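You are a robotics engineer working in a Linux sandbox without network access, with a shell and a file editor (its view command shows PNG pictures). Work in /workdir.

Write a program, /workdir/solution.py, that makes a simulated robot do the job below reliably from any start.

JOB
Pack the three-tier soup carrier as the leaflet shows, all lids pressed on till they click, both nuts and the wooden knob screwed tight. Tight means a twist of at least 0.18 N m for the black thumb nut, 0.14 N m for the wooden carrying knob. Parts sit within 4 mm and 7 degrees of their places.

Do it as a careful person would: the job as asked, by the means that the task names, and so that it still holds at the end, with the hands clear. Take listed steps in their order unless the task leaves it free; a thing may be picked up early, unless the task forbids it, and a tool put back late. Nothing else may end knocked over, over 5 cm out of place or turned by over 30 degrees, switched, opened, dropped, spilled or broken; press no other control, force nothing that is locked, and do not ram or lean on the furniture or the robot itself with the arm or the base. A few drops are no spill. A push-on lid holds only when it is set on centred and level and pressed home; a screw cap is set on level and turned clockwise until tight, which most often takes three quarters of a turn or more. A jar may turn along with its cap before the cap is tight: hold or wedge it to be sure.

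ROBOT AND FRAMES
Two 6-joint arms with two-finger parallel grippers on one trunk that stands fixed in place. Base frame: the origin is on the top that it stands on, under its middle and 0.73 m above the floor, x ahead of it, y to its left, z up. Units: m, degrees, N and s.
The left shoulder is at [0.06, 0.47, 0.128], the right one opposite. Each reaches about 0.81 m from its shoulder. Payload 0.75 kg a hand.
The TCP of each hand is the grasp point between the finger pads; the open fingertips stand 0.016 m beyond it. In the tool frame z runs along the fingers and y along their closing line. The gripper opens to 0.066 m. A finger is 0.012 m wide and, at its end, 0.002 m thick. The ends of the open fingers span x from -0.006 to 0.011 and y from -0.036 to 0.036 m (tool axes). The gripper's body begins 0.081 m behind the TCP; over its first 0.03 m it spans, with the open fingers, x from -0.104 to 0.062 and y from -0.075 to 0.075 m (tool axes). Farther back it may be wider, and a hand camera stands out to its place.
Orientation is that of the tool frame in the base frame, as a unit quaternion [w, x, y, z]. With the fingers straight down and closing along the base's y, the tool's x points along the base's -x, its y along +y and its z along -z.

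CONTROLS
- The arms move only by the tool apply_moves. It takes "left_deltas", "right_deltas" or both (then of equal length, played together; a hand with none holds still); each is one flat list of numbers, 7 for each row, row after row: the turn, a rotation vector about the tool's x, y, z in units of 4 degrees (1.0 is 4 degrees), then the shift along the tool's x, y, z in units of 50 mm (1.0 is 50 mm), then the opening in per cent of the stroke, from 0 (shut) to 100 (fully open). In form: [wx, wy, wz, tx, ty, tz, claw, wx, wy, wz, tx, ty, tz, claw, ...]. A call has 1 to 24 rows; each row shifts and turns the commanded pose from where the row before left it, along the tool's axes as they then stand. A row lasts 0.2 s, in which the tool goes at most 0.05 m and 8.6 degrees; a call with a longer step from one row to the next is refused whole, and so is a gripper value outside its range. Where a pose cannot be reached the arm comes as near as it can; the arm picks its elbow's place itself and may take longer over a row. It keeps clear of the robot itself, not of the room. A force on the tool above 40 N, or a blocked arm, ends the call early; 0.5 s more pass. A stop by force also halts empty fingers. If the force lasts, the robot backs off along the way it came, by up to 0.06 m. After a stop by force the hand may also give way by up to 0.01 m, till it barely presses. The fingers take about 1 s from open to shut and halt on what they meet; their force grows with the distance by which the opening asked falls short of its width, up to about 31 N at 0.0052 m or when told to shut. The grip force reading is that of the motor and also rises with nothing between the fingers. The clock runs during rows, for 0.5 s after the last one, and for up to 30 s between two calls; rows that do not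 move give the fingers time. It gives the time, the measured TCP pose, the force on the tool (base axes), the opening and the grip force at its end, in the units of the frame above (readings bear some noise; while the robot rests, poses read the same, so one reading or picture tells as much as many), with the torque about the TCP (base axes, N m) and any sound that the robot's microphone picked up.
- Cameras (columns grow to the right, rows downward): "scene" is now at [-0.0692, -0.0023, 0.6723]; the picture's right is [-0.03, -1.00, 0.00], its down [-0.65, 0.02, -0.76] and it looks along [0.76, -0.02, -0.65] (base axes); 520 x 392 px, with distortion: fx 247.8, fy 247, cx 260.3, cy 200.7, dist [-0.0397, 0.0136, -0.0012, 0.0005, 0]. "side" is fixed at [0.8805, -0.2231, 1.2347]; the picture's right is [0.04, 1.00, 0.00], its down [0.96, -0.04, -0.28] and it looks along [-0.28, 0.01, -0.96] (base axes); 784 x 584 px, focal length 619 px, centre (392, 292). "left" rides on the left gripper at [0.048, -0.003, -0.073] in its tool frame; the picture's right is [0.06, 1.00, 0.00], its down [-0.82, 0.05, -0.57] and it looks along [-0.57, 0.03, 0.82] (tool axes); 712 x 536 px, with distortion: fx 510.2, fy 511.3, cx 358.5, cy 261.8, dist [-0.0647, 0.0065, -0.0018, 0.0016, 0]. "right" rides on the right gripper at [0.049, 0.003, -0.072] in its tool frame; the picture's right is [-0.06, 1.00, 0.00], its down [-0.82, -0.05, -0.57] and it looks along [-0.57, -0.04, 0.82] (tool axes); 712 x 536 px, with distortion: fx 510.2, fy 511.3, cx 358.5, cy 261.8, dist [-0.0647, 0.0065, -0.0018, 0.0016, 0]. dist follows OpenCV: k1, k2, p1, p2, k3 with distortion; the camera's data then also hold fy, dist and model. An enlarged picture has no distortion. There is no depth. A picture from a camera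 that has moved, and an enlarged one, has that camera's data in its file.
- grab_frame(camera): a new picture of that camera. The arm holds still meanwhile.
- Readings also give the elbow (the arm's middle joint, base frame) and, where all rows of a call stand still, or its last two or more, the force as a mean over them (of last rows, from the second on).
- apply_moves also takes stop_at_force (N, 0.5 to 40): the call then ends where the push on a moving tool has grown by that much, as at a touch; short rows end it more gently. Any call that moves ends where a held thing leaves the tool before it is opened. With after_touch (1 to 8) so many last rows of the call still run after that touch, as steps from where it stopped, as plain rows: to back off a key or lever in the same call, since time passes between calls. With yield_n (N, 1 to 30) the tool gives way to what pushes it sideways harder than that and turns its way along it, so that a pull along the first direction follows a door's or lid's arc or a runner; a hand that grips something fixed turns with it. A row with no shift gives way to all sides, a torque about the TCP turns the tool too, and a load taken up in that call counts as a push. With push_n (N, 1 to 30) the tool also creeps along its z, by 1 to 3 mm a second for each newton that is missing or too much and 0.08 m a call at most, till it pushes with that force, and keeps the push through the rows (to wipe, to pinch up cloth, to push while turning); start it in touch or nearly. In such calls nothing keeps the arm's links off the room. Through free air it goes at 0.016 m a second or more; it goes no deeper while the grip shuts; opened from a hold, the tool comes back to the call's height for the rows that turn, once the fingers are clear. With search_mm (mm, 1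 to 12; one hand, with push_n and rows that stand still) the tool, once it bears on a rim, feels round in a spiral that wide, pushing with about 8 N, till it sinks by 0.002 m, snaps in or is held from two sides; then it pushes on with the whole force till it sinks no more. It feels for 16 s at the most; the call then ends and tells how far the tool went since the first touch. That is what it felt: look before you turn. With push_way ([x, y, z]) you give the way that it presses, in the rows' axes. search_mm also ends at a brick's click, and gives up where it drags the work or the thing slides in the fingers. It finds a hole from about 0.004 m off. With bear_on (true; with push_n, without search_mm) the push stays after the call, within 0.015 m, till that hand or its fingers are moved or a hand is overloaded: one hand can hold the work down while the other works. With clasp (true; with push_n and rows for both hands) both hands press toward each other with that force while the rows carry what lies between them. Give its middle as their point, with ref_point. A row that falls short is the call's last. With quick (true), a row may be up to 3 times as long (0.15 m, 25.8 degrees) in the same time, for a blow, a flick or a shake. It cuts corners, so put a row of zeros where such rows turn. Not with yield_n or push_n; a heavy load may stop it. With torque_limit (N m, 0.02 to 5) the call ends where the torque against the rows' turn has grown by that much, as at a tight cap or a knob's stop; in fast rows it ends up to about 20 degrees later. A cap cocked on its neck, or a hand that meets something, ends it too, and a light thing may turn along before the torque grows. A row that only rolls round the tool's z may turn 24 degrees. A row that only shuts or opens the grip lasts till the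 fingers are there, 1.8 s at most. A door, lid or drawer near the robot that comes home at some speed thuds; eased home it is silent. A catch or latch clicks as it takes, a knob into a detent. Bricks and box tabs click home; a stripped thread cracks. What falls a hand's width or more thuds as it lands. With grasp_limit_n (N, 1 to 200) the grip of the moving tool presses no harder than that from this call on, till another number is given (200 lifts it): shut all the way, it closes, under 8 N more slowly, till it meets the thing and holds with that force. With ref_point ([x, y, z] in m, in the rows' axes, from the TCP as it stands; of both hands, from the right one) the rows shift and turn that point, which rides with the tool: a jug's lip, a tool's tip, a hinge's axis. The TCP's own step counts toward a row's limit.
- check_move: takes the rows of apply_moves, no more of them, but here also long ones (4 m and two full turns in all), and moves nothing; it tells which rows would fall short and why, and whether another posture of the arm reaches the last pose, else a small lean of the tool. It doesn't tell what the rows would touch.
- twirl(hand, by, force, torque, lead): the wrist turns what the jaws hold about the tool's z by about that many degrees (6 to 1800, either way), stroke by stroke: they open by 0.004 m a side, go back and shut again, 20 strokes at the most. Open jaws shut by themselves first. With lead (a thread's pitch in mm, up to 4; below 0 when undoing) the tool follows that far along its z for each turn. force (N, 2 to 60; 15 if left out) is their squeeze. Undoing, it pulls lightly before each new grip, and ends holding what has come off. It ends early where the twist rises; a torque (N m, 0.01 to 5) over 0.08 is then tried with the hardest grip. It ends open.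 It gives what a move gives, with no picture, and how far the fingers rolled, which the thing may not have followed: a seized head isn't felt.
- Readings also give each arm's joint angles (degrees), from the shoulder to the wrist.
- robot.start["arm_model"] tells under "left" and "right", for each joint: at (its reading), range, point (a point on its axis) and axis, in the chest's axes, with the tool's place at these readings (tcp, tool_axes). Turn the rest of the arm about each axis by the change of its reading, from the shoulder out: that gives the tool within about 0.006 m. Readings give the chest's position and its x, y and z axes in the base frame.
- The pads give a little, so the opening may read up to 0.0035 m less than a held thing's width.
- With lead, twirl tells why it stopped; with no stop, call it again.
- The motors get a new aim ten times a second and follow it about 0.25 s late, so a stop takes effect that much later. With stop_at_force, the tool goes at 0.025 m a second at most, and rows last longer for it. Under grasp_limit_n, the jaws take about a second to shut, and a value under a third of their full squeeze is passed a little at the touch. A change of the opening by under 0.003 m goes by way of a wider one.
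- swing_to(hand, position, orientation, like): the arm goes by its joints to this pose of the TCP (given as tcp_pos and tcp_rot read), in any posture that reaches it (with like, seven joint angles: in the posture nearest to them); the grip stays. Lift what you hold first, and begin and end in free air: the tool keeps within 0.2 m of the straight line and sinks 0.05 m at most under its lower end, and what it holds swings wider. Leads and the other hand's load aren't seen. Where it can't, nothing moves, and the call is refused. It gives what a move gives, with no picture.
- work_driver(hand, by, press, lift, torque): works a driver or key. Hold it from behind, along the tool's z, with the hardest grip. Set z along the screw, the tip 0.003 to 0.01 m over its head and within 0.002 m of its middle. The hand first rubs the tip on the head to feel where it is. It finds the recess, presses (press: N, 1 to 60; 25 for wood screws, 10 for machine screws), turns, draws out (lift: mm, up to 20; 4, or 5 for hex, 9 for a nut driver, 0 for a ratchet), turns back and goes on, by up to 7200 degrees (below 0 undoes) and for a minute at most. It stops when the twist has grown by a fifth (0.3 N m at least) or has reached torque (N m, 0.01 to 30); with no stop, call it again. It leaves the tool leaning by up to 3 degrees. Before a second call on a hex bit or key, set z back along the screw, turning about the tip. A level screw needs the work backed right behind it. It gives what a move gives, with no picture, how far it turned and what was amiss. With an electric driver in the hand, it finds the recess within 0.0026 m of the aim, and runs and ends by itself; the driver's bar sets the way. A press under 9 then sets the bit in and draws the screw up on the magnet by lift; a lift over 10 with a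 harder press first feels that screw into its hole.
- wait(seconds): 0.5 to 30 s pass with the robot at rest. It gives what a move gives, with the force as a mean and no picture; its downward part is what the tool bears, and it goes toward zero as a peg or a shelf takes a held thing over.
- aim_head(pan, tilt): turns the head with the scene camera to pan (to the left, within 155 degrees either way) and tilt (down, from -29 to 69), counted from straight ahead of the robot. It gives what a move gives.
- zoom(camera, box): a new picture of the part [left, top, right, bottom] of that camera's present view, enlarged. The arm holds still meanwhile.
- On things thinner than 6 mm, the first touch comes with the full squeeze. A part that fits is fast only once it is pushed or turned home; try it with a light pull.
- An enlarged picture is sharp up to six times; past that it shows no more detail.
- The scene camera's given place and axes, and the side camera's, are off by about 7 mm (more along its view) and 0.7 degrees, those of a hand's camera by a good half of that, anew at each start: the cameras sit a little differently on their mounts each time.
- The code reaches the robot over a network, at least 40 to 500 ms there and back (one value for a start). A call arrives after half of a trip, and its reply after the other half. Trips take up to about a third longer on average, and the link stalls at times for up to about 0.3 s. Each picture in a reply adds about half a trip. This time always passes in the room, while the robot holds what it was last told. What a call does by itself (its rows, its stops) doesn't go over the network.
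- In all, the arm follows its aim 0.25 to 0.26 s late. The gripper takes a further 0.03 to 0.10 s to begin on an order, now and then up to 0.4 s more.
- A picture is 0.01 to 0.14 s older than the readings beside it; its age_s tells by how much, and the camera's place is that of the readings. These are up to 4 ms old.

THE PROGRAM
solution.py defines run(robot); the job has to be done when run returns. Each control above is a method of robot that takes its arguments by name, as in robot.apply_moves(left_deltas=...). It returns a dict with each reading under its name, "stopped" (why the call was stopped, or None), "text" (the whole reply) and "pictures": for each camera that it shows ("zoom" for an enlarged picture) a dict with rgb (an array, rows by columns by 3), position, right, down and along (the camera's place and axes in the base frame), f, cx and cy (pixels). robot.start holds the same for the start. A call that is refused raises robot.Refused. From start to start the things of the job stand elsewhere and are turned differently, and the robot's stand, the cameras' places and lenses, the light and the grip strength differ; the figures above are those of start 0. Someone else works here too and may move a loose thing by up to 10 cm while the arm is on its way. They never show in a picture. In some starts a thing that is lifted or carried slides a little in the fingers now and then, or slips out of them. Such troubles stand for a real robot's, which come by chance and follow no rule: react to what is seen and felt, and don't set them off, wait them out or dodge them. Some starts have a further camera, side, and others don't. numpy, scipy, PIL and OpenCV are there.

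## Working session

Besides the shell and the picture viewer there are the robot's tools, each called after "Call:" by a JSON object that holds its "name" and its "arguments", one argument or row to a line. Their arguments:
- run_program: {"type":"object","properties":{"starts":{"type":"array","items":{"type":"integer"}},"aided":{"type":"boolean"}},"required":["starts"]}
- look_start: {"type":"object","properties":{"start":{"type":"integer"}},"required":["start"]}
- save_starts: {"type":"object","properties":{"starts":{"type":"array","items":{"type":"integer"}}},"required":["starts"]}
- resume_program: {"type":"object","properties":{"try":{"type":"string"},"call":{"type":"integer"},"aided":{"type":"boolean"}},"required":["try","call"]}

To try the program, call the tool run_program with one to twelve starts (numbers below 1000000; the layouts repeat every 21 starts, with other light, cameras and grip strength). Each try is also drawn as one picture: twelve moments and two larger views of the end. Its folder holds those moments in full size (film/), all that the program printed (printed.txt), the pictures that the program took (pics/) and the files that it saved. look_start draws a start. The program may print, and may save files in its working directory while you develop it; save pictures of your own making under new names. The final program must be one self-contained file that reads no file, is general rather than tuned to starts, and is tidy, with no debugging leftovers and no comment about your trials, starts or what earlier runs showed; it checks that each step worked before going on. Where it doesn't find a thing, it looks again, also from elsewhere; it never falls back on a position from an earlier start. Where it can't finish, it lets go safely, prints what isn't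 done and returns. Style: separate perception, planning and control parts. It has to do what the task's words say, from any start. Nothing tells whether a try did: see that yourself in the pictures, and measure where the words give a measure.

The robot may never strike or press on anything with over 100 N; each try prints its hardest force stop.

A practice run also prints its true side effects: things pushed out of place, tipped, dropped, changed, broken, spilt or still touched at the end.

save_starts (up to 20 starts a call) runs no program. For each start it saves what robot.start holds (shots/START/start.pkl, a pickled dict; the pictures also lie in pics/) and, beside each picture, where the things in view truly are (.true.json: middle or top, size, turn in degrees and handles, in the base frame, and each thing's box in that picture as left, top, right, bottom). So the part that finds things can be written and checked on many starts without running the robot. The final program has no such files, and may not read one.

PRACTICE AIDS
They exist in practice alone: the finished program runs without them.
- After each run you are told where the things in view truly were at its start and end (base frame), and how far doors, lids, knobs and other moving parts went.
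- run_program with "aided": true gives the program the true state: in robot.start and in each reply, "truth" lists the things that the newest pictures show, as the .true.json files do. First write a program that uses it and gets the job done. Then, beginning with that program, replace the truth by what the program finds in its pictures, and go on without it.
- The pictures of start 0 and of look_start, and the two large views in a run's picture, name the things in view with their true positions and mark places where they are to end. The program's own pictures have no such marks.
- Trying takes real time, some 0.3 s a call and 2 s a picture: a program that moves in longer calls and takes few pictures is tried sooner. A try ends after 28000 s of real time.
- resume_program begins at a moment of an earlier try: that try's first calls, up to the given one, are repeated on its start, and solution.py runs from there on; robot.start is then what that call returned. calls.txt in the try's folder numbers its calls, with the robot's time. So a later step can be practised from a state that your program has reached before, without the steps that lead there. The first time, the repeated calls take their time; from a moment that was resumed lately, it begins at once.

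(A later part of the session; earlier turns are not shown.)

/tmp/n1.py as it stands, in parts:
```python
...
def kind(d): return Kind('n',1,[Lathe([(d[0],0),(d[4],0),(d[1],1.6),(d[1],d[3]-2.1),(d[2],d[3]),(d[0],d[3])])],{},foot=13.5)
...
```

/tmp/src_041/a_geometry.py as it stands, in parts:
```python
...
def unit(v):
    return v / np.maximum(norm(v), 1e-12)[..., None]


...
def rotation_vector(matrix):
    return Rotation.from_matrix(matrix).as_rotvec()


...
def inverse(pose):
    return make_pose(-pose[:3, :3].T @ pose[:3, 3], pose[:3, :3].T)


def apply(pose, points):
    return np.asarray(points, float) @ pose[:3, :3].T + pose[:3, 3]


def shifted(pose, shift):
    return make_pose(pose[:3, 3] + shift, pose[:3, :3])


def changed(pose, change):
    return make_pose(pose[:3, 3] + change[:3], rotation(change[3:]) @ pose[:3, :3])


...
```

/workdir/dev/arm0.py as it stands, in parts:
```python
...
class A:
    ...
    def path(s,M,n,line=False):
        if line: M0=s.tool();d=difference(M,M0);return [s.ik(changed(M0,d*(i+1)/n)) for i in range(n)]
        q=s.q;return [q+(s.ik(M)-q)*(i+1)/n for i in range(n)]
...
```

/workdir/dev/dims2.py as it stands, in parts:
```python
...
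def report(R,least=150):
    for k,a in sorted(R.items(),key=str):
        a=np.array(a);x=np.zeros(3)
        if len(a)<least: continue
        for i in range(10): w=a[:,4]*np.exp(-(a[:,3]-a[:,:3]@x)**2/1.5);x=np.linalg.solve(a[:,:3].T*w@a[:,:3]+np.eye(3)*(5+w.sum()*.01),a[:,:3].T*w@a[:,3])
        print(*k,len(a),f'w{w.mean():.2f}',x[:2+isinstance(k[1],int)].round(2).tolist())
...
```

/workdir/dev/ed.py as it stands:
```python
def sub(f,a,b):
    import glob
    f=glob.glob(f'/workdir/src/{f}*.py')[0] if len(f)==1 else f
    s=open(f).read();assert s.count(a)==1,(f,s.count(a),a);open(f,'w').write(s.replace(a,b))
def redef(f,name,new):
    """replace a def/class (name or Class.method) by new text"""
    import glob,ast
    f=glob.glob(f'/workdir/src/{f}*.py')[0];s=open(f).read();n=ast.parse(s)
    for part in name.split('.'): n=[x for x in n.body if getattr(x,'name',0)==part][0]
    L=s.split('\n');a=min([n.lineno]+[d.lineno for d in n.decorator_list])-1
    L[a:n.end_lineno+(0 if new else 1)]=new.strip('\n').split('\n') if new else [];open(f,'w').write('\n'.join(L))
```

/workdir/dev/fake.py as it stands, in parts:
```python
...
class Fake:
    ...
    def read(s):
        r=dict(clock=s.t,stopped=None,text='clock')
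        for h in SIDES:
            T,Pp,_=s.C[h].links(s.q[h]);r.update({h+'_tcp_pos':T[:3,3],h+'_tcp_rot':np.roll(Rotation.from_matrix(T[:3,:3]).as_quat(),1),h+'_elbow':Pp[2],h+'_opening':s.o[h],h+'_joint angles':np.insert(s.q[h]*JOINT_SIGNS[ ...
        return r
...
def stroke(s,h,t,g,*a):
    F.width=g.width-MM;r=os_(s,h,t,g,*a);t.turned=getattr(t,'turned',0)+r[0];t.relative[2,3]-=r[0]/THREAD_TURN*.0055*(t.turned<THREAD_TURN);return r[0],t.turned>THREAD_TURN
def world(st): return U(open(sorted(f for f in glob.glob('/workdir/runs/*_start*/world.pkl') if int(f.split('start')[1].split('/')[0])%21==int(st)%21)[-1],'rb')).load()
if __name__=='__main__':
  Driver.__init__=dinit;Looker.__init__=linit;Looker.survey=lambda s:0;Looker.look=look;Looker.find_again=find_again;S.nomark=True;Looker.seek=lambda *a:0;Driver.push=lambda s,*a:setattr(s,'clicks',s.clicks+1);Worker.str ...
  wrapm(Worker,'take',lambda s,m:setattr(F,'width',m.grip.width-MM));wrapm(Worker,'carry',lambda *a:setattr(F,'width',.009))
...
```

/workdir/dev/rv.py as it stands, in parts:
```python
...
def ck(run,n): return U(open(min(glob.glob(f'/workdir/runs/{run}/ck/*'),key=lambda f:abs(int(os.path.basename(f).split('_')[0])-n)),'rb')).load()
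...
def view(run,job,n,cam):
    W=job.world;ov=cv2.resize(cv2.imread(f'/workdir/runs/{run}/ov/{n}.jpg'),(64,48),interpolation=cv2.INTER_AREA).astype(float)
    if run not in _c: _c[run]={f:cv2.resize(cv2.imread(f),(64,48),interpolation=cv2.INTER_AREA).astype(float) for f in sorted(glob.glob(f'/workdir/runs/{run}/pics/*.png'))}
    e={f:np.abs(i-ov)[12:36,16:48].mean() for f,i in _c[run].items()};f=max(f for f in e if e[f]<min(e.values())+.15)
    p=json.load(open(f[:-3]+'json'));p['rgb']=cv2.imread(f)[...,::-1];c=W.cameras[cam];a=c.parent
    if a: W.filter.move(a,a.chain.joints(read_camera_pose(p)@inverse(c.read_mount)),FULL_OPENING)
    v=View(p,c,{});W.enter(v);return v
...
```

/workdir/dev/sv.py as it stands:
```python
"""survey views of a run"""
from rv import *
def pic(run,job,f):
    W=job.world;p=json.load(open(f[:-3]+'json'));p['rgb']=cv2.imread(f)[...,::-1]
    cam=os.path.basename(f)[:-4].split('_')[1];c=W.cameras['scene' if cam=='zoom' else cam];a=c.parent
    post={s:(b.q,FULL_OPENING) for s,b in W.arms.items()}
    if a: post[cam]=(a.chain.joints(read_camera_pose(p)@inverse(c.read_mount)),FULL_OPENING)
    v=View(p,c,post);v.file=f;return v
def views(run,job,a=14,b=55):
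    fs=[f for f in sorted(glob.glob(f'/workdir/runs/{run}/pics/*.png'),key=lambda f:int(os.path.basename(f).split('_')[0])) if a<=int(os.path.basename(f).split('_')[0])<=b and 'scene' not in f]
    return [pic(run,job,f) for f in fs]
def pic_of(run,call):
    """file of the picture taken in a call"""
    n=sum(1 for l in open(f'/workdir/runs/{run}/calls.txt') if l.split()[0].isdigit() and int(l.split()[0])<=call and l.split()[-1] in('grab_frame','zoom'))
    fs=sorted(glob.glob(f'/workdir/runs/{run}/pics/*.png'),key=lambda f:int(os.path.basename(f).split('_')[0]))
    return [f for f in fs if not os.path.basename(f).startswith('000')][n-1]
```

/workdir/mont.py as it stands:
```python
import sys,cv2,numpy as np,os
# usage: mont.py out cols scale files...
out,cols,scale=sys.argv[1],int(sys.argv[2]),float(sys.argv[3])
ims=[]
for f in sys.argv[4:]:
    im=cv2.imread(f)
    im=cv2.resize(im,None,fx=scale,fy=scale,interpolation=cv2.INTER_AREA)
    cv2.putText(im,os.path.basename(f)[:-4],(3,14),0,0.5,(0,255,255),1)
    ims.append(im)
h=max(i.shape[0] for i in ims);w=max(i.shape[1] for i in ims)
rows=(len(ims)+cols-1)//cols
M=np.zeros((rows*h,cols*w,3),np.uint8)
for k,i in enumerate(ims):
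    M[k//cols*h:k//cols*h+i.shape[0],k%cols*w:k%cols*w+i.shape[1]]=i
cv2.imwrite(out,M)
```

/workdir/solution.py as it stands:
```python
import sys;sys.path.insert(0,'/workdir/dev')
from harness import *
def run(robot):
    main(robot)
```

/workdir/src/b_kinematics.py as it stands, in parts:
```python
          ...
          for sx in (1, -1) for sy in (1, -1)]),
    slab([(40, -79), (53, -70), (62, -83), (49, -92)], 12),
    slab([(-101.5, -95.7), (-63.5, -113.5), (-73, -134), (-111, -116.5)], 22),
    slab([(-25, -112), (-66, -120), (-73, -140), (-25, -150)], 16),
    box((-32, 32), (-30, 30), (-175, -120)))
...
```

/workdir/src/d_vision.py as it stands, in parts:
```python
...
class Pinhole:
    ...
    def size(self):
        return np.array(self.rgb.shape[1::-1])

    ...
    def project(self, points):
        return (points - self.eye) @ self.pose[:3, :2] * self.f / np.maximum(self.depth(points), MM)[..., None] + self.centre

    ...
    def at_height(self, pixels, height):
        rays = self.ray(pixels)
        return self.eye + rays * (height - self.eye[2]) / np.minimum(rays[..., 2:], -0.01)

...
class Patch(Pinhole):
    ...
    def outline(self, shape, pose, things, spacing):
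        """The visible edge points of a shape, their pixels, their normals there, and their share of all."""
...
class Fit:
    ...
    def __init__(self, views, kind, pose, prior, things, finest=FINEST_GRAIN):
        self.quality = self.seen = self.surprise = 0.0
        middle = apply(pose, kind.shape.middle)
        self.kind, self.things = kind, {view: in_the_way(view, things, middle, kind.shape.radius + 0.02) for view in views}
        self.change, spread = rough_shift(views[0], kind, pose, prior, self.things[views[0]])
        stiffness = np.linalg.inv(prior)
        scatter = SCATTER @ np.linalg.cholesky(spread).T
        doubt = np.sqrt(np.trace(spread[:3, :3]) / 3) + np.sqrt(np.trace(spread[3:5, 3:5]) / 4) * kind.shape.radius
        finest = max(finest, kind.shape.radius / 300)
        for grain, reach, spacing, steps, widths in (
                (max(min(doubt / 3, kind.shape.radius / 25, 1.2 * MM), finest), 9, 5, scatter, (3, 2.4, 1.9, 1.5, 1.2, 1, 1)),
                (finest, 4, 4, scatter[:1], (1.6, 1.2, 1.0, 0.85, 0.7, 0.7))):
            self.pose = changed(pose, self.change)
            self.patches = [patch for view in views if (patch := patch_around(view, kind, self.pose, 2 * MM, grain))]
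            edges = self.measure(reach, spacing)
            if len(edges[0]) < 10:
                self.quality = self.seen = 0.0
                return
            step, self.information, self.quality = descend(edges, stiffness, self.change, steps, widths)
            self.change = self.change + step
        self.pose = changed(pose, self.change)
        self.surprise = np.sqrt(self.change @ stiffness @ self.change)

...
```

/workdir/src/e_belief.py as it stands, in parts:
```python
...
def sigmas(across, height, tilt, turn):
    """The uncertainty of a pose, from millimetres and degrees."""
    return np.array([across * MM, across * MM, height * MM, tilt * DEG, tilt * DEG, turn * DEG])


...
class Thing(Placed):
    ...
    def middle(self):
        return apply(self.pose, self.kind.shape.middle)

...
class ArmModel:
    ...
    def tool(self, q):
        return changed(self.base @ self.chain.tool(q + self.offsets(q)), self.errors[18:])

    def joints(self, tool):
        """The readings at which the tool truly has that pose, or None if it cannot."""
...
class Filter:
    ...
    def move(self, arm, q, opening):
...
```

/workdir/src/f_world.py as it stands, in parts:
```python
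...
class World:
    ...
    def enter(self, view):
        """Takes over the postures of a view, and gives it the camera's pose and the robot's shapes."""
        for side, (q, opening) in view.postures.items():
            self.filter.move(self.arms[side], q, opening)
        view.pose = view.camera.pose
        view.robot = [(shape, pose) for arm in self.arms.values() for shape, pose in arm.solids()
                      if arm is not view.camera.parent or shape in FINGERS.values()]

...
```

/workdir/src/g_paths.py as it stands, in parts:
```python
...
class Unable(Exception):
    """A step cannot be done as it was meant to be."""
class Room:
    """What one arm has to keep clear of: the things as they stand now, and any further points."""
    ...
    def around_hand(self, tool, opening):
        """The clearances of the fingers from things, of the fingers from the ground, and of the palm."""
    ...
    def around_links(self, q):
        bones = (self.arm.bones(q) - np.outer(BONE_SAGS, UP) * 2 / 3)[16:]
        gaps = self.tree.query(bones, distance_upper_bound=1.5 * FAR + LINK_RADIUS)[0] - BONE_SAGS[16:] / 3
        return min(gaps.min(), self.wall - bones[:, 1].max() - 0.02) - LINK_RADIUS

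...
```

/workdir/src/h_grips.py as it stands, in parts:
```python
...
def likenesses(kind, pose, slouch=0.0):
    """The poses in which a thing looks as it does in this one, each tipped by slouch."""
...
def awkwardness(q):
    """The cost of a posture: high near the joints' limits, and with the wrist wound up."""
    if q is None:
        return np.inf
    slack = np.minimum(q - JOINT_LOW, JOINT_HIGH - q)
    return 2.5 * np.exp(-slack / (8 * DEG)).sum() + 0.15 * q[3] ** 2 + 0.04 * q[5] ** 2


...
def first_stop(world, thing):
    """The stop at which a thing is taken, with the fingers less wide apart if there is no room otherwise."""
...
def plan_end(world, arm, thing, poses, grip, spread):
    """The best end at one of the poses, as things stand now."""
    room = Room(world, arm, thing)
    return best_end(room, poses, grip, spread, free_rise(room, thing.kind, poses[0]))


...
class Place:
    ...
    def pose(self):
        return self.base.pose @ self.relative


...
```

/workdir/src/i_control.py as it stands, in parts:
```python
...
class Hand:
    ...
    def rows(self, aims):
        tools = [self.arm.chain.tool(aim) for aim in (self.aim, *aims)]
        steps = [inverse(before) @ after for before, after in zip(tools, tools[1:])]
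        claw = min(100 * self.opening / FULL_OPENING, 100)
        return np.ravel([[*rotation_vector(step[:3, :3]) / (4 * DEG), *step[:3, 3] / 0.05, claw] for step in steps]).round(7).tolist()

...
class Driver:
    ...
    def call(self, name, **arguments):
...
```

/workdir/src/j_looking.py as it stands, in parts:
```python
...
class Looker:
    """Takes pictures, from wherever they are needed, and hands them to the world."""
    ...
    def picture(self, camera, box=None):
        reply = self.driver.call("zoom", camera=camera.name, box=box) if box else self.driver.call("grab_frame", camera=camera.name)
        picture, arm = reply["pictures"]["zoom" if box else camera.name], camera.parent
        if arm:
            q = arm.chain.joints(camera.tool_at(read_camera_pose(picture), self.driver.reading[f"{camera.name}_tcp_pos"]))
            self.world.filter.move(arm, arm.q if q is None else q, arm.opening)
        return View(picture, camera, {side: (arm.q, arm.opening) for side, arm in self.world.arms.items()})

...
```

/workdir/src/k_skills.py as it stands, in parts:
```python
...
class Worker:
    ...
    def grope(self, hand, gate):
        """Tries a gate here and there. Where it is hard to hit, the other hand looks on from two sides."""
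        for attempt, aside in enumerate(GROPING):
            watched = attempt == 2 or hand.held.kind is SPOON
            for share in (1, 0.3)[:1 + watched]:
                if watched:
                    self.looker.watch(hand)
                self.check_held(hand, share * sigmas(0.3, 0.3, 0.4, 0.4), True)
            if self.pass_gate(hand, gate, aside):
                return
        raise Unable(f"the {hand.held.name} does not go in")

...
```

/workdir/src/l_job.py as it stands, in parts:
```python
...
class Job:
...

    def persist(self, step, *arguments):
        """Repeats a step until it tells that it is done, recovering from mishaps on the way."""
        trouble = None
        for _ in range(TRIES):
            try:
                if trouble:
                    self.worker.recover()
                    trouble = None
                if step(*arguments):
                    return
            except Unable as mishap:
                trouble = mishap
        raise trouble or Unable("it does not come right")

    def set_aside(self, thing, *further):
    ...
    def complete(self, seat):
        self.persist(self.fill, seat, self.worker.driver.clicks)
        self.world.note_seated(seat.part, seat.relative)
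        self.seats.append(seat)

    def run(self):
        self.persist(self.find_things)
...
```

```bash
cd /workdir && cat > /tmp/e.py <<'E'
from ed import *
sub('/workdir/dev/fake.py',"return r[0],t.turned>THREAD_TURN","return r[0],'torque'*int(t.turned>THREAD_TURN)")
sub('/workdir/dev/fake.py',"Looker.seek=lambda *a:0;","Looker.seek=lambda *a:0;Looker.find_carrier=lambda *a:0;")
E
./py /tmp/e.py; (./fk 27 > /tmp/fk27.txt 2>&1 &); W=150 ./lr 041 90 590 660 | grep -E "gate|MOVE|UNABLE|SEAT|letgo|off " ; echo; W=150 ./lr 041 90 660 1010 | grep -E "MOVE|UNABLE|SEAT|letgo|off |gate True|FASTEN|DONE"; echo; W=170 ./lr 041 119 876 915 | head -50
```

```text
593 gate False [-1.6 -1.6 1.8 -0.9 -0.3 0.0]
602 gate False [1.0 1.0 3.4 0.2 0.4 -0.0]
611 gate False [-0.7 0.9 3.1 0.6 -0.2 0.0]
625 gate False [-0.1 -0.8 3.6 -0.1 0.2 0.0]
633 gate False [-0.5 0.1 2.6 0.1 0.3 -0.0]
644 gate False [-1.3 -0.2 3.4 0.1 -1.1 -0.0]
656 gate False [2.2 1.2 5.1 -0.4 -1.3 -0.0]
656 UNABLE the pot lid does not go in ['fill', 'bring', 'insert', 'grope']

663 letgo [0.6 1.0 0.3] tilt 0
669 MOVE pot lid right pitch 10 at [0.6 0.0 23.4] cost 0.1/8.4 [398.7 -163.6 9.5] tilt 1 -> [342.6 44.3 80.9] SEAT
785 UNABLE the pot lid does not go in ['fill', 'bring', 'insert', 'grope']
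792 letgo [1.7 1.2 0.6] tilt 0
798 MOVE pot lid right pitch 10 at [0.6 0.0 23.4] cost 0.1/9.1 [399.7 -163.3 9.7] tilt 1 -> [342.5 44.3 80.8] SEAT
841 off [44.1 42.0 18.1] dq [13.6 0.2 -6.2 -15.3 9.8 41.2] q [-82.0 19.4 57.8 23.0 98.5 -82.8] F [-4.8 10.2 -5.2]
924 UNABLE the pot lid does not go in ['fill', 'bring', 'insert', 'grope']
931 letgo [0.3 1.0 0.7] tilt 0
937 MOVE pot lid right pitch 50 at [-4.8 0.0 20.0] cost 0.5/9.2 [398.4 -163.2 9.8] tilt 1 -> [530.0 74.6 0.0] rest
950 letgo [1.1 0.6 0.2] tilt 0
957 MOVE pot lid left pitch 20 at [-0.9 0.0 20.7] cost 1.2/4.7 [531.2 75.7 0.0] tilt 0 -> [341.9 42.8 78.4] SEAT
985 gate True [0.3 0.6 -4.5 0.3 0.0 0.0]
987 letgo [0.1 0.8 1.4] tilt 1
994 SEAT pot lid False [0.0 0.4 1.2 0.1 -0.3 -0.0]
996 FASTEN pot lid left pitch 20 at [-2.9 0.0 36.8] cost 0.5 [342.5 44.8 76.7]
1003 SEAT pot lid False [-0.1 0.3 -0.0 0.2 -0.0 0.0]
1003 SEAT pot lid True [-0.1 0.3 -0.0 0.2 -0.0 0.0]
1004 MOVE pot lid right pitch 20 at [-0.9 0.0 20.7] cost 0.3/4.4 [529.2 -178.8 9.1] tilt 0 -> [392.9 68.7 78.4] SEAT

876 see left yoke ok q0.74 v0.74 s2.8 [2.0 -1.5 -3.1 -0.5 -0.5 -0.1] +1
877 see scene yoke ok q0.69 v0.98 s3.7 [-2.0 1.1 3.1 -0.3 0.8 0.1] +3
878 see right yoke ok q0.54 v0.96 s4.5 [-0.7 -1.2 1.4 1.4 -0.7 -0.1] +5
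878 SEAT yoke False [-0.4 -0.5 0.7 0.3 -0.4 -0.0]
878 SEAT yoke True [-0.4 -0.5 0.7 0.3 -0.4 -0.0]
879 MOVE nut left pitch -20 at [4.6 0.0 19.0] cost 0.3/3.0 [250.4 399.6 0.0] tilt 0 -> [310.7 119.0 180.9] SEAT
881 see left nut BAD q0.31 v1.00 s0.5 [-0.2 -0.0 0.4 -0.1 0.2 0.0] +0
882 see left nut BAD q0.31 v1.00 s0.6 [-0.3 -0.0 0.5 0.1 0.5 0.0] +0
882 UNABLE the nut is not where it was ['f', 'take', 'inspect', 'check_standing']
883 FIND nut [250.4 399.6 0.0]
886 FOUND nut [250.4 399.6 0.0] tilt 0
886 MOVE nut left pitch -20 at [4.6 0.0 19.0] cost 0.3/3.0 [250.4 399.6 0.0] tilt 0 -> [310.7 119.0 180.9] SEAT
889 see left nut BAD q0.31 v1.00 s0.5 [-0.2 -0.3 0.0 -0.0 0.2 0.0] +0
890 see left nut BAD q0.32 v1.00 s0.5 [-0.2 -0.2 0.3 -0.1 0.5 0.0] +0
890 UNABLE the nut is not where it was ['f', 'take', 'inspect', 'check_standing']
891 FIND nut [250.4 399.6 0.0]
894 FOUND nut [250.3 399.5 -0.0] tilt 0
894 MOVE nut left pitch -20 at [4.6 0.0 19.0] cost 0.3/3.0 [250.3 399.5 -0.0] tilt 0 -> [310.7 119.0 180.9] SEAT
897 see left nut BAD q0.32 v1.00 s0.5 [0.1 -0.1 0.2 -0.1 0.2 0.0] +0
898 see left nut BAD q0.32 v1.00 s0.6 [0.0 -0.1 0.4 -0.2 0.5 0.1] +0
898 UNABLE the nut is not where it was ['f', 'take', 'inspect', 'check_standing']
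899 FIND nut [250.3 399.5 0.0]
902 FOUND nut [250.3 399.6 0.0] tilt 0
902 MOVE nut left pitch -20 at [4.6 0.0 19.0] cost 0.3/3.0 [250.3 399.6 0.0] tilt 0 -> [310.7 119.0 180.9] SEAT
905 see left nut BAD q0.32 v1.00 s0.6 [-0.3 -0.1 0.4 -0.1 0.3 -0.0] +0
906 see left nut BAD q0.31 v1.00 s0.5 [-0.3 -0.1 0.5 -0.1 0.4 0.0] +0
906 UNABLE the nut is not where it was ['f', 'take', 'inspect', 'check_standing']
907 FIND nut [250.3 399.6 0.0]
910 FOUND nut [250.3 399.6 0.0] tilt 0
910 MOVE nut left pitch -20 at [4.6 0.0 19.0] cost 0.3/3.0 [250.3 399.6 0.0] tilt 0 -> [310.7 119.0 180.9] SEAT
913 see left nut faint q0.33 v1.00 s0.5 [-0.2 -0.1 0.3 -0.0 0.2 0.0] +0
```

```bash
cd /workdir && W=150 ./lr 041 90 515 590 | grep -E "MOVE|gate|sink|settle" | head -30; W=150 ./lr 041 90 836 846; cd runs; python /workdir/mont.py /tmp/m.png 3 0.6 041_start119/ov/881.jpg $(ls 041_start90/ov | sort -n | awk -F. '$1>=594 && $1<=612{print "041_start90/ov/"$0}' | head -5); sed -n '/^def best_end/,/^def free_rise/p' ../src/h_grips.py | head -50
```

```text
520 settle 2 [-1.2 -0.4 1.6] -> [0.0 0.5 -0.6]
521 sink 5.9 [-0.5 0.8 -6.6] F [-5.8 8.6 -1.6]
522 gate True [-0.8 1.2 -4.9 0.3 0.8 -0.0]
524 settle 2 [-0.8 1.2 1.2] -> [0.5 0.2 1.4]
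532 MOVE pot lid right pitch 10 at [0.6 0.0 23.4] cost 0.1/7.9 [430.1 -217.1 9.1] tilt 0 -> [342.8 44.4 81.0] SEAT
554 settle 4 [0.1 -0.8 3.4] -> [-0.4 -0.2 1.6]
555 sink 8.1 [0.5 -0.2 -3.0] F [-6.7 -14.4 2.2]
556 sink 5.1 [-0.2 -0.3 0.1] F [-9.5 -16.8 2.9]
558 sink -2.3 [0.0 0.4 4.8] F [10.0 20.4 2.4]
558 gate False [-0.1 -0.1 6.4 0.8 0.1 0.0]
563 settle 2 [0.3 -0.3 4.0] -> [0.3 0.0 0.5]
564 sink 7.0 [-0.1 0.9 -1.6] F [1.2 2.8 8.2]
565 sink 5.5 [-0.0 0.1 -0.1] F [-3.0 -6.1 6.7]
567 sink -2.5 [-0.1 -0.5 1.1] F [1.3 1.9 -4.4]
567 gate False [-0.3 0.9 2.5 0.7 0.4 0.0]
580 settle 4 [0.5 2.0 7.7] -> [-0.2 0.1 0.3]
581 sink 6.8 [0.0 0.3 -1.5] F [4.3 8.7 13.6]
582 sink 5.2 [0.0 0.0 0.1] F [-5.8 -11.3 6.1]
584 sink -2.2 [-0.1 -0.4 1.4] F [1.2 1.8 -5.5]
584 gate False [-0.1 0.1 3.2 0.2 -0.1 -0.0]
589 settle 2 [1.0 0.5 0.2] -> [0.2 -0.2 0.5]
590 sink 7.0 [-0.5 -0.3 -2.0] F [-6.8 -14.8 2.4]
836 see right pot lid ok q0.69 v0.40 s0.8 [0.1 0.2 -0.1 0.2 -0.1 -0.1] +4
837 see scene pot lid ok q0.81 v0.38 s1.5 [-2.5 -0.6 4.0 -0.6 -0.0 0.1] +4
838 see left pot lid ok q0.77 v0.88 s2.0 [1.6 1.1 0.5 -0.6 -0.6 0.7] +3 frame q0.43 v1.00 s1
841 TEXT apply_moves ['left hand out of reach, approached as far as the arm can: row 10 (row 10: the arm would meet the other arm; short by 0.005 m an
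841 off [44.1 42.0 18.1] dq [13.6 0.2 -6.2 -15.3 9.8 41.2] q [-82.0 19.4 57.8 23.0 98.5 -82.8] F [-4.8 10.2 -5.2]
845 see right pot lid ok q0.72 v0.44 s0.7 [-0.1 -0.0 -0.1 0.0 0.1 -0.1] +4
846 see scene pot lid ok q0.78 v0.46 s0.6 [-2.1 -0.3 2.8 -0.1 -0.0 0.0] +4
def best_end(room, poses, grip, spread, least_rise):
    """The best way for the room's arm to have a thing at one of the poses, with that grip."""
    best = NO_END
    options = [(awkwardness(room.arm.joints(tool)), tool) for tool in poses @ grip.tool if tool[2, 2] < 0.05 and abs(tool[2, 1]) < 0.4]
    for least, tool in sorted(options, key=rank):
        if least < best.cost:
            best = min(best, come_down(room, tool, grip.width + spread, least_rise, best.cost), key=rank)
    return best


class Stop:
    """A pose at which a thing is taken or left, with the best end there for each arm and grip."""

    def __init__(self, rooms, kind, pose, spread=SPREAD_TO_TAKE, rest=False):
        self.poses, self.spread = {room.arm: pose for room in rooms}, spread
        poses, rise = likenesses(kind, pose), free_rise(rooms[0], kind, pose)
        self.ends = [best_end(room, likenesses(kind, pose, grip.slouch) if rest and grip.slouch else poses, grip, spread, rise)
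                     for room in rooms for grip in GRIPS[kind]]
        self.costs = np.array([end.cost for end in self.ends]) + [grip.cost / 2 for _ in rooms for grip in GRIPS[kind]]

    def join(self, other):
        """Takes in the ends that another stop has for a further arm."""
        self.poses, self.ends, self.costs = {**self.poses, **other.poses}, self.ends + other.ends, np.r_[self.costs, other.costs]
        return self

    def to(self, other):
        """The cost of one move from here to another stop."""
        return np.min(self.costs + other.costs) + MOVE_COST

    def by_one_arm_to(self, other):
        """The least that the ends here and at another stop cost for the same arm."""
        return sum(stop.costs.reshape(len(SIDES), -1).min(1) for stop in (self, other)).min()

    def by_a_rest_to(self, other):
        """About what it costs at the least to get to another stop with a change of grip on the way."""
        return self.costs.min() + other.costs.min() + 2.5 * MOVE_COST


def rooms_without(world, thing, further=()):
    return [Room(world, arm, thing, False, further) for arm in world.arms.values()]


def first_stop(world, thing):
    """The stop at which a thing is taken, with the fingers less wide apart if there is no room otherwise."""
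    rooms = rooms_without(world, thing)
    stop = Stop(rooms, thing.kind, thing.pose)
    if stop.costs.min() > 5:
        narrow = Stop(rooms, thing.kind, thing.pose, SPREAD_TO_LEAVE)
        narrow.costs += 1.5
        stop = min(stop, narrow, key=lambda option: option.costs.min())
```

View /tmp/m.png

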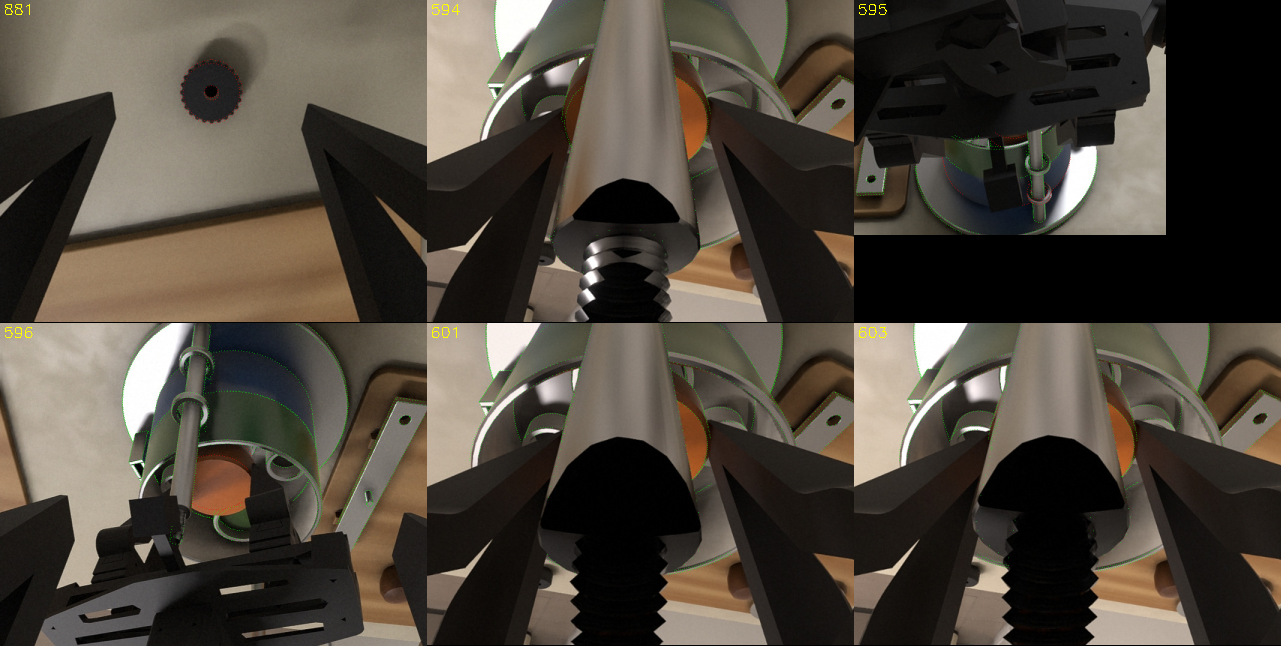

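```bash
cd /workdir && cat > /tmp/t.py <<'E'
from sv import *
run='041_start90';job=ck(run,530);W=job.world;fr=W.of(FRAME)[0]
for c in (557,566,583,592,601,610):
    v=pic(run,job,pic_of(run,c));W.enter(v);a=W.arms['right']
    tops=apply(inverse(a.pose)@fr.pose,np.array([[s*ROD_X*MM,0,FRAME.shape.high[2]] for s in (1,-1)]))
    print(c,os.path.basename(v.file),np.round(tops/MM,1).tolist(),np.round(np.array(Room(W,a,with_other_arm=False).around_hand(a.pose,.046))/MM,1),round(Room(W,a,with_other_arm=False).around_links(a.q)/MM,1),np.round(a.q/DEG))
E
./py /tmp/t.py; sed -n '/^def tightness/,/^def best_end/p;/^def come_down/,/^def best_end/p' src/h_grips.py | head -60; grep -n "grips_tried" src/*.py; cat /tmp/fk27.txt
```

```text
557 601_right.png [[-111.3, -1.7, -56.8], [34.5, 2.1, -82.2]] [ 7.0 95.2  4.5] 17.8 [64.0 47.0 40.0 -8.0 84.0 35.0]
566 610_right.png [[-110.6, -3.3, -56.8], [35.1, 0.7, -82.5]] [ 6.8 95.0  4.0] 16.9 [64.0 47.0 40.0 -8.0 84.0 35.0]
583 628_right.png [[-111.6, -3.1, -55.8], [33.9, 1.7, -82.6]] [ 6.9 95.1  4.6] 18.3 [64.0 46.0 41.0 -8.0 83.0 35.0]
592 637_right.png [[-113.0, -3.1, -56.4], [32.6, 2.3, -82.5]] [ 5.9 94.8  5.5] 18.3 [64.0 46.0 42.0 -8.0 84.0 35.0]
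601 646_right.png [[-110.1, -2.9, -56.3], [35.5, 2.7, -82.4]] [ 6.8 95.1  3.7] 19.4 [63.0 46.0 41.0 -7.0 83.0 35.0]
610 655_right.png [[-112.3, -5.0, -55.2], [33.1, 1.0, -82.3]] [ 6.4 95.4  5.3] 17.6 [64.0 46.0 41.0 -8.0 83.0 35.0]
def tightness(fingers, ground, palm):
    """The cost of the hand's clearances. A graze is a last resort."""
    if fingers < -0.6 * MM or ground < 0.2 * MM or palm < 0.8 * MM:
        return np.inf
    grazing = fingers < 0.2 * MM or ground < 0.7 * MM or palm < 2 * MM
    return 3 * (np.exp(-fingers / (2.5 * MM)) + np.exp(-ground / MM) + 1.7 * np.exp(-palm / (5 * MM))) + 5 * grazing


def free_rise(room, kind, pose):
    """How far a thing has to be lifted to be clear of all others."""
    skin = apply(pose, kind.skin[::2])
    rises = np.arange(0.02, 0.2, 0.006)
    return next((rise for rise in rises if room.tree.query(skin + rise * UP, distance_upper_bound=FREE)[0].min() > 0.8 * FREE), rises[-1])


def come_down(room, tool, opening, least_rise, worst):
def come_down(room, tool, opening, least_rise, worst):
    """The end at a tool pose, unless it costs more than worst. The tighter the way down is, the closer it is checked."""
    """The end at a tool pose, unless it costs more than worst. The tighter the way down is, the closer it is checked."""
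    cost, rise, reached = 0.0, 0.0, 0.0
    cost, rise, reached = 0.0, 0.0, 0.0
    while rise < least_rise + 0.12:
    while rise < least_rise + 0.12:
        raised = shifted(tool, rise * UP)
        raised = shifted(tool, rise * UP)
        q = room.arm.joints(raised)
        q = room.arm.joints(raised)
        if q is None:
        if q is None:
            return End(cost + 0.5, tool, reached) if reached >= least_rise else NO_END
            return End(cost + 0.5, tool, reached) if reached >= least_rise else NO_END
        fingers, ground, palm = room.around_hand(raised, opening)
        fingers, ground, palm = room.around_hand(raised, opening)
        tight = tightness(fingers, ground, min(palm, room.around_links(q) / ELBOW_SWAY))
        tight = tightness(fingers, ground, min(palm, room.around_links(q) / ELBOW_SWAY))
        cost, reached = max(cost, awkwardness(q) + tight + SLANT_COST * tool[2, 1] ** 2), rise
        cost, reached = max(cost, awkwardness(q) + tight + SLANT_COST * tool[2, 1] ** 2), rise
        if cost >= worst:
        if cost >= worst:
            return NO_END
            return NO_END
        if rise >= least_rise and min(fingers, ground, palm) > FREE:
        if rise >= least_rise and min(fingers, ground, palm) > FREE:
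            break
            break
        step = np.clip(min(1.3 * palm, 0.01 + fingers), 0.005, 0.02)
        step = np.clip(min(1.3 * palm, 0.01 + fingers), 0.005, 0.02)
        rise = min(rise + step, least_rise) if rise < least_rise else rise + step
        rise = min(rise + step, least_rise) if rise < least_rise else rise + step
    return End(cost, tool, reached)
    return End(cost, tool, reached)




def best_end(room, poses, grip, spread, least_rise):
def best_end(room, poses, grip, spread, least_rise):
src/e_belief.py:56:        self.kind, self.name, self.grips_tried = kind, kind.name, []
src/h_grips.py:196:    np.add.at(stop.costs, thing.grips_tried, 0.6)
src/k_skills.py:81:        thing.grips_tried.append(move.way)
src/k_skills.py:94:            if len(thing.grips_tried) % 3 == 0 and not thing.parent:
```

```bash
cd /workdir && cat > /tmp/e.py <<'E'
from ed import *
sub('b','''(49, -92)], 12),
''','''(49, -92)], 12),
    box((20, 50), (-14, 14), (-112, -81)),
''')
sub('d','''        self.pose = changed(pose, self.change)
        self.surprise =''','''        if kind is NUT and unit(views[0].eye - middle) @ pose[:3, 2] > 0.95:
            # Seen along its axis, only the crests of a knurled rim lie on the outline.
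            self.quality = min(1.5 * self.quality, max(self.quality, 0.6))
        self.pose = changed(pose, self.change)
        self.surprise =''')
sub('k','''        raise Unable(f"the {hand.held.name} does not go in")''','''        hand.held.grips_tried += 3 * hand.held.grips_tried[-1:]
        raise Unable(f"the {hand.held.name} does not go in")''')
E
./py /tmp/e.py; for a in "75 731 738" "74 388 397" "74 528 533" "86 752 762"; do echo "== $a"; W=150 ./lr 041 $a; done; grep MOVE runs/041_start74/log.txt | awk '$1<397' | tail -1;  grep -E "MOVE|FASTEN" runs/041_start86/log.txt | awk '$1<761' | tail -1; grep -E "MOVE|FASTEN" runs/041_start75/log.txt | awk '$1<738' | tail -1; cat /tmp/fk27.txt
```

```text
== 75 731 738
732 see left red tin ok q0.61 v0.18 s1.1 [2.4 0.4 -2.3 -0.0 -1.9 -0.8] +1
733 see scene red tin ok q0.60 v0.92 s4.5 [-0.1 0.1 -0.7 -0.4 1.0 -0.2] +0
734 see right red tin BAD q0.50 v0.76 s3.3 [-0.8 3.2 -0.0 0.1 0.3 -0.1] +1
737 off [2.2 -5.8 -15.1] dq [-0.1 3.2 -3.4 -0.0 1.3 1.3] q [-57.6 43.8 22.3 16.8 74.4 -26.3] F [10.9 -15.5 0.0]
738 UNABLE the left hand is held up ['travel', 'follow', 'f', 'expect']
== 74 388 397
388 see right pot ok q0.74 v0.95 s0.4 [0.3 -0.0 0.1 0.1 -0.3 0.0] +1
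391 see right pot ok q0.74 v0.59 s0.5 [-0.4 0.1 -0.0 0.2 0.4 0.0] +2
392 see scene pot ok q0.65 v0.39 s2.4 [2.5 -1.0 -1.1 -1.0 -0.4 0.0] +5
393 see left pot ok q0.65 v0.71 s2.1 [1.0 -5.4 -2.3 -0.8 0.0 -0.2] +3
396 off [0.4 0.6 10.1] dq [0.0 -0.9 -0.2 0.0 0.2 0.6] q [48.1 39.1 55.6 7.2 75.3 -39.8] F [-2.6 -2.8 14.6]
397 UNABLE the right hand is held up ['f', 'settle', 'f', 'expect']
== 74 528 533
529 see right pot lid ok q0.71 v0.63 s0.7 [-0.1 -0.1 0.9 -0.8 -0.1 0.1] +3
530 see scene pot lid ok q0.82 v0.93 s1.1 [1.1 0.3 -2.1 0.5 0.0 0.4] +5
531 see left pot lid ok q0.84 v0.58 s1.6 [-0.1 0.3 0.0 0.8 0.3 0.4] +4
531 SEAT pot lid False [-0.9 0.6 1.4 0.1 0.2 -0.0]
532 off [4.1 -3.7 11.0] dq [-0.6 -1.0 -0.4 -0.1 0.2 -0.2] q [49.4 27.4 63.4 -2.6 80.2 8.9] F [-1.8 -3.9 4.3]
533 UNABLE the right hand is held up ['travel', 'follow', 'f', 'expect']
== 86 752 762
752 see left yoke ok q0.70 v0.59 s1.8 [2.3 2.6 -5.4 1.6 3.3 2.6] +0
753 see scene yoke ok q0.65 v0.35 s1.3 [-2.5 0.7 2.5 0.2 -0.0 -0.0] +0 steel lid q0.16 v0.41 s2
754 see right yoke ok q0.53 v0.86 s1.9 [-1.6 -4.2 1.8 1.4 -0.9 -1.5] +0 green tin q0.17 v0.31 s4 steel lid q0.25 v0.83 s5 frame q0.28 v0.41 s3
755 sink -2.0 [0.3 0.1 0.2] F [1.9 -4.5 -3.7]
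755 gate False [5.7 4.3 -5.6 3.7 4.7 1.2]
756 see left yoke ok q0.70 v0.63 s4.5 [0.8 3.5 -1.0 -0.1 0.3 1.2] +0 frame q0.03 v0.71 s1
757 see scene yoke ok q0.64 v0.35 s1.5 [-0.8 -0.3 0.6 -0.1 0.0 0.2] +0 steel lid q0.20 v0.59 s4
758 see right yoke ok q0.53 v0.85 s2.5 [-0.5 -0.9 0.7 0.5 -0.1 -0.2] +0 green tin q0.18 v0.31 s4 steel lid q0.43 v0.78 s7 frame q0.29 v0.41 s3
760 off [6.5 4.2 -2.6] dq [0.7 0.4 -0.3 0.1 0.5 -0.5] q [-61.3 28.0 57.4 7.4 68.9 -24.3] F [10.9 -16.0 3.6]
761 UNABLE the left hand is held up ['f', 'settle', 'f', 'expect']
762 fingers [23.2]
377 730s MOVE pot right pitch 10 at [0.6 0.0 37.4] cost 0.5/8.7 [558.3 -131.5 9.0] tilt 0 -> [420.8 -38.4 65.5] SEAT
713 1170s MOVE yoke left pitch 20 at [22.9 -0.0 15.7] cost 0.3/2.8 [413.9 158.8 18.3] tilt 2 -> [383.2 -37.4 171.3] SEAT
723 1166s MOVE red tin left pitch 40 at [-3.6 58.7 51.3] cost 0.4/3.6 [372.2 342.2 8.7] tilt 0 -> [427.3 -93.8 99.6] SEAT
```

```bash
cd /workdir && cat > /tmp/e.py <<'E'
from ed import *
sub('l','''                trouble = mishap
''','''                trouble = mishap
                self.report(mishap)
''')
sub('l','''    def persist(self, step, *arguments):''','''    def report(self, news):
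        print(f"{self.worker.driver.reading['clock']:.0f} s: {news}")

    def persist(self, step, *arguments):''')
sub('l','''        self.seats.append(seat)
''','''        self.seats.append(seat)
        self.report(f"{seat.kind.name} {'fastened' if seat.proud else 'in place'}")
''')
E
./py /tmp/e.py; pkill -f fake.py; (./fk 27 > /tmp/fk27.txt 2>&1 &) ; ./fk 6 2>&1 | tail -4; sleep 5; tail -4 /tmp/fk27.txt; cat fk; awk 'length>130{print FILENAME": "length}' src/*.py | sort | uniq -c
```

```text
6 calls 847 cpu 285 moves 30 strokes 34 ['b', 'b', 'b', 'm', 'm', 'b', 'b', 'b', 'b'] {'the spoon lies askew in the hand': 1}
27 calls 813 cpu 269 moves 28 strokes 34 ['m', 'b', 'm', 'm', 'b', 'b'] {}
#!/bin/bash
# fk starts...: noisy dry runs on two cores
cd /workdir; echo "$@" | tr ' ' '\n' | xargs -P2 -n1 ./py dev/fake.py > /tmp/fk.txt 2>&1; cut -c1-230 /tmp/fk.txt | head -${N:-36}
      1 src/d_vision.py: 132
      1 src/f_world.py: 135
      1 src/g_paths.py: 133
      2 src/h_grips.py: 133
      1 src/h_grips.py: 134
      1 src/h_grips.py: 135
      1 src/h_grips.py: 138
      1 src/h_grips.py: 140
      1 src/i_control.py: 131
      1 src/i_control.py: 134
      1 src/j_looking.py: 132
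      1 src/j_looking.py: 135
```

```bash
cd /workdir && python build.py && cat build.py && head -40 solution.py && python - <<'E'
import ast,re,collections
s=open('/workdir/solution.py').read();t=ast.parse(s)
cnt=collections.Counter(re.findall(r'[A-Za-z_]\w*',s))
names=[n.name for n in ast.walk(t) if isinstance(n,(ast.FunctionDef,ast.ClassDef))]
names+=[x.id for n in t.body if isinstance(n,ast.Assign) for tt in n.targets for x in ast.walk(tt) if isinstance(x,ast.Name)]
print('unused',[n for n in names if cnt[n]<2])
top=[n.name for n in t.body if isinstance(n,(ast.FunctionDef,ast.ClassDef))]+[x.id for n in t.body if isinstance(n,ast.Assign) for tt in n.targets for x in ast.walk(tt) if isinstance(x,ast.Name)]
print('dups',[n for n,c in collections.Counter(top).items() if c>1])
E
awk 'length>130{print FILENAME":"FNR": "$0}' src/*.py; grep -n "^\s*#" solution.py | grep -v "# ====\|# ----" | cut -c1-170
```

```text
"""python build.py [out]: joins src/*.py into one file."""
import glob,re,sys
parts=[re.sub(r'\Afrom [a-z]_\w+ import \*\n+','',open(f).read()).strip('\n') for f in sorted(glob.glob('/workdir/src/?_*.py'))]
open(sys.argv[1] if len(sys.argv)>1 else '/workdir/solution.py','w').write('\n\n\n'.join(parts)+'\n')
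"""Packs the three-tier soup carrier.

The file has five parts: geometry, perception, planning, control and the job.
Lengths are in metres and angles in radians; shapes are drawn in millimetres.
A pose is a 4 x 4 matrix, and a small change of one is (shift, turn) in base axes.
"""
import collections
import contextlib
import copy
import functools
import itertools

import cv2
import numpy as np
from scipy.sparse.csgraph import dijkstra
from scipy.spatial import ConvexHull, cKDTree
from scipy.spatial.transform import Rotation

MM = 0.001
DEG = np.pi / 180
UP = np.array([0.0, 0.0, 1.0])
SIDES = ("left", "right")


# =============================================================================
# Geometry: poses and solids
# =============================================================================

def rank(option):
    """Options are tuples that are compared by their first item alone."""
    return option[0]


def norm(v):
    return np.sqrt(np.einsum("...i,...i", v, v))


def unit(v):
    return v / np.maximum(norm(v), 1e-12)[..., None]

unused ['__deepcopy__']
dups []
src/d_vision.py:373:             best = max(best, (score, shifted(turned, patch.at_height(patch.project(middle) + shift, middle[2]) - middle)), key=rank)
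src/f_world.py:214:         prior = np.diag(sigmas(3, 2.5 if kind in PART_KINDS and len(views) > 1 else 0.3, lean if kind in PART_KINDS else 0.01, 8) ** 2)
src/g_paths.py:148:     tools += [changed(tool, change) for change in CHANCE.normal(size=(scattered, 6)) * sigmas(50, 50, 0, 35) + [0, 0, 0.04, 0, 0, 0]]
src/h_grips.py:123:     return next((rise for rise in rises if room.tree.query(skin + rise * UP, distance_upper_bound=FREE)[0].min() > 0.8 * FREE), rises[-1])
src/h_grips.py:149:     options = [(awkwardness(room.arm.joints(tool)), tool) for tool in poses @ grip.tool if tool[2, 2] < 0.05 and abs(tool[2, 1]) < 0.4]
src/h_grips.py:258:     return Move(cost, thing, way, room.arm, grip, start.ends[way], start.spread, stop.poses[room.arm], stop.ends[way], stop is finish)
src/h_grips.py:280:             if first_stop(cleared, cleared.things[world.things.index(thing)]).costs.min() + first_stop(world, other).costs.min() + 3 < cost:
src/h_grips.py:294:     end = plan_end(world, move.arm, thing, likenesses(thing.kind, move.goal, 0 if move.last else grip.slouch), grip, SPREAD_TO_LEAVE)
src/h_grips.py:334:             if q is None or abs(q[5]) > 160 * DEG or abs(rolled[2, 1]) > most_slant or room.around_hand(rolled, opening)[2] < 8 * MM:
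src/i_control.py:54:         return np.ravel([[*rotation_vector(step[:3, :3]) / (4 * DEG), *step[:3, 3] / 0.05, claw] for step in steps]).round(7).tolist()
src/i_control.py:107:         stopped = self.call("apply_moves", **{f"{hand.side}_deltas": hand.rows(aims[hand]) for hand in aims}, **options)["stopped"]
src/j_looking.py:49:         reply = self.driver.call("zoom", camera=camera.name, box=box) if box else self.driver.call("grab_frame", camera=camera.name)
src/j_looking.py:67:         return self.picture(camera, np.r_[centre - half, centre + half].astype(int).tolist() if half[0] < 0.4 * view.size[0] else None)
26:# Geometry: poses and solids
322:# The arms and the hands
332:# The upper arm and the forearm are two rows of balls, side by side, which run together toward the wrist.
336:# How much deeper than these balls the housing of the elbow hangs.
343:# Sections through a finger: its z, its span in x, and its span in y from the tip's inner face.
437:# The kinds of things on the table, each drawn with its foot at the origin
542:# The heights at which something that falls onto the topmost part of the carrier comes to rest.
544:# What a hand's camera may see of a thing from so near by that the rest is out of view.
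565:# Perception: pictures
568:# Ranges of hue (degrees), saturation and brightness, the last as a share of the table's.
857:            # Seen along its axis, only the crests of a knurled rim lie on the outline.
939:# Perception: what is known of the arms, the cameras and the things
1160:# Perception: finding and following the things
1167:# A hand's camera sees what that hand holds always from the same side, and so with the same error in depth.
1181:        # A thin strip shows little of how far off its ends are, and of how it is twisted.
1524:# Planning: clearance and paths
1715:# Planning: grips, and how to bring a thing to its place
1720:# So many times farther than the palm does the elbow move when the hand is set straight.
1729:# tool: the tool's pose in the thing's frame. width: what is between the pads.
1730:# slouch: the tilt with which the thing is let fall flat, where the hand would else meet the table.
1732:# One end of a move: the tool's pose there, and the height from which it comes straight down.
1794:# Lids are pressed with the shut fingertips; nuts and the knob are turned by the wrist.
1948:# One move of a thing, with the cost of all that bring it to its goal, and whether it is the last of them.
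2105:# The places in the carrier
2177:# Where the frame is to stand while it is packed
2287:# Control: the calls to the robot, and the soft joints
2498:# Control: looking
2502:# The middles and half widths of the parts of the table of which the head takes enlarged pictures.
2504:# Where the right hand goes for the survey and where it looks from there; the left one mirrors it.
2676:# Control: taking, placing, pressing and screwing
2682:# A slanted hand creeps forward as it sinks.
3115:# The job
```

```bash
cd /workdir && cat > /tmp/e.py <<'E'
from ed import *
sub('d','''            best = max(best, (score, shifted(turned, patch.at_height(patch.project(middle) + shift, middle[2]) - middle)), key=rank)''','''            there = patch.at_height(patch.project(middle) + shift, middle[2])
            best = max(best, (score, shifted(turned, there - middle)), key=rank)''')
sub('f','''        prior = np.diag(sigmas(3, 2.5 if kind in PART_KINDS and len(views) > 1 else 0.3, lean if kind in PART_KINDS else 0.01, 8) ** 2)''','''        height, lean = (2.5 if len(views) > 1 else 0.3, lean) if kind in PART_KINDS else (0.3, 0.01)
        prior = np.diag(sigmas(3, height, lean, 8) ** 2)''')
sub('g','''    tools += [changed(tool, change) for change in CHANCE.normal(size=(scattered, 6)) * sigmas(50, 50, 0, 35) + [0, 0, 0.04, 0, 0, 0]]''','''    changes = CHANCE.normal(size=(scattered, 6)) * sigmas(50, 50, 0, 35)
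    tools += [changed(shifted(tool, 0.04 * UP), change) for change in changes]''')
sub('h','''    return next((rise for rise in rises if room.tree.query(skin + rise * UP, distance_upper_bound=FREE)[0].min() > 0.8 * FREE), rises[-1])''','''    gaps = (room.tree.query(skin + rise * UP, distance_upper_bound=FREE)[0].min() for rise in rises)
    return next((rise for rise, gap in zip(rises, gaps) if gap > 0.8 * FREE), rises[-1])''')
sub('h','''    options = [(awkwardness(room.arm.joints(tool)), tool) for tool in poses @ grip.tool if tool[2, 2] < 0.05 and abs(tool[2, 1]) < 0.4]''','''    tools = [tool for tool in poses @ grip.tool if tool[2, 2] < 0.05 and abs(tool[2, 1]) < 0.4]
    options = [(awkwardness(room.arm.joints(tool)), tool) for tool in tools]''')
sub('h','''start.ends[way], start.spread, stop.poses[room.arm], stop.ends[way], stop is finish)''','''start.ends[way], start.spread,
                stop.poses[room.arm], stop.ends[way], stop is finish)''')
sub('h','''            if first_stop(cleared, cleared.things[world.things.index(thing)]).costs.min() + first_stop(world, other).costs.min() + 3 < cost:''','''            eased = first_stop(cleared, cleared.things[world.things.index(thing)]).costs.min()
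            if eased + first_stop(world, other).costs.min() + 3 < cost:''')
sub('h','''    end = plan_end(world, move.arm, thing, likenesses(thing.kind, move.goal, 0 if move.last else grip.slouch), grip, SPREAD_TO_LEAVE)''','''    poses = likenesses(thing.kind, move.goal, 0 if move.last else grip.slouch)
    end = plan_end(world, move.arm, thing, poses, grip, SPREAD_TO_LEAVE)''')
sub('h','''            if q is None or abs(q[5]) > 160 * DEG or abs(rolled[2, 1]) > most_slant or room.around_hand(rolled, opening)[2] < 8 * MM:''','''            reached = q is not None and abs(q[5]) <= 160 * DEG
            if not reached or abs(rolled[2, 1]) > most_slant or room.around_hand(rolled, opening)[2] < 8 * MM:''')
sub('i','''        return np.ravel([[*rotation_vector(step[:3, :3]) / (4 * DEG), *step[:3, 3] / 0.05, claw] for step in steps]).round(7).tolist()''','''        rows = [[*rotation_vector(step[:3, :3]) / (4 * DEG), *step[:3, 3] / 0.05, claw] for step in steps]
        return np.ravel(rows).round(7).tolist()''')
sub('i','''        stopped = self.call("apply_moves", **{f"{hand.side}_deltas": hand.rows(aims[hand]) for hand in aims}, **options)["stopped"]''','''        deltas = {f"{hand.side}_deltas": hand.rows(aims[hand]) for hand in aims}
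        stopped = self.call("apply_moves", **deltas, **options)["stopped"]''')
sub('j','''        reply = self.driver.call("zoom", camera=camera.name, box=box) if box else self.driver.call("grab_frame", camera=camera.name)''','''        call = functools.partial(self.driver.call, camera=camera.name)
        reply = call("zoom", box=box) if box else call("grab_frame")''')
sub('j','''        return self.picture(camera, np.r_[centre - half, centre + half].astype(int).tolist() if half[0] < 0.4 * view.size[0] else None)''','''        box = np.r_[centre - half, centre + half].astype(int).tolist()
        return self.picture(camera, box if half[0] < 0.4 * view.size[0] else None)''')
E
./py /tmp/e.py; python build.py; python -c "
import solution;print('ok')"; python -m pyflakes solution.py 2>&1 | head; ./fk 31 12; cp solution.py /tmp/solution_042.py; df -h /workdir | tail -1
```

```text
ok
python3.13: No module named pyflakes
12 calls 792 cpu 212 moves 25 strokes 34 ['b'] {}
31 calls 931 cpu 308 moves 24 strokes 58 ['b', 'b', 'b'] {'no hand can take the roll': 4}
/dev/vda        252G   23G   59G  28% /
```

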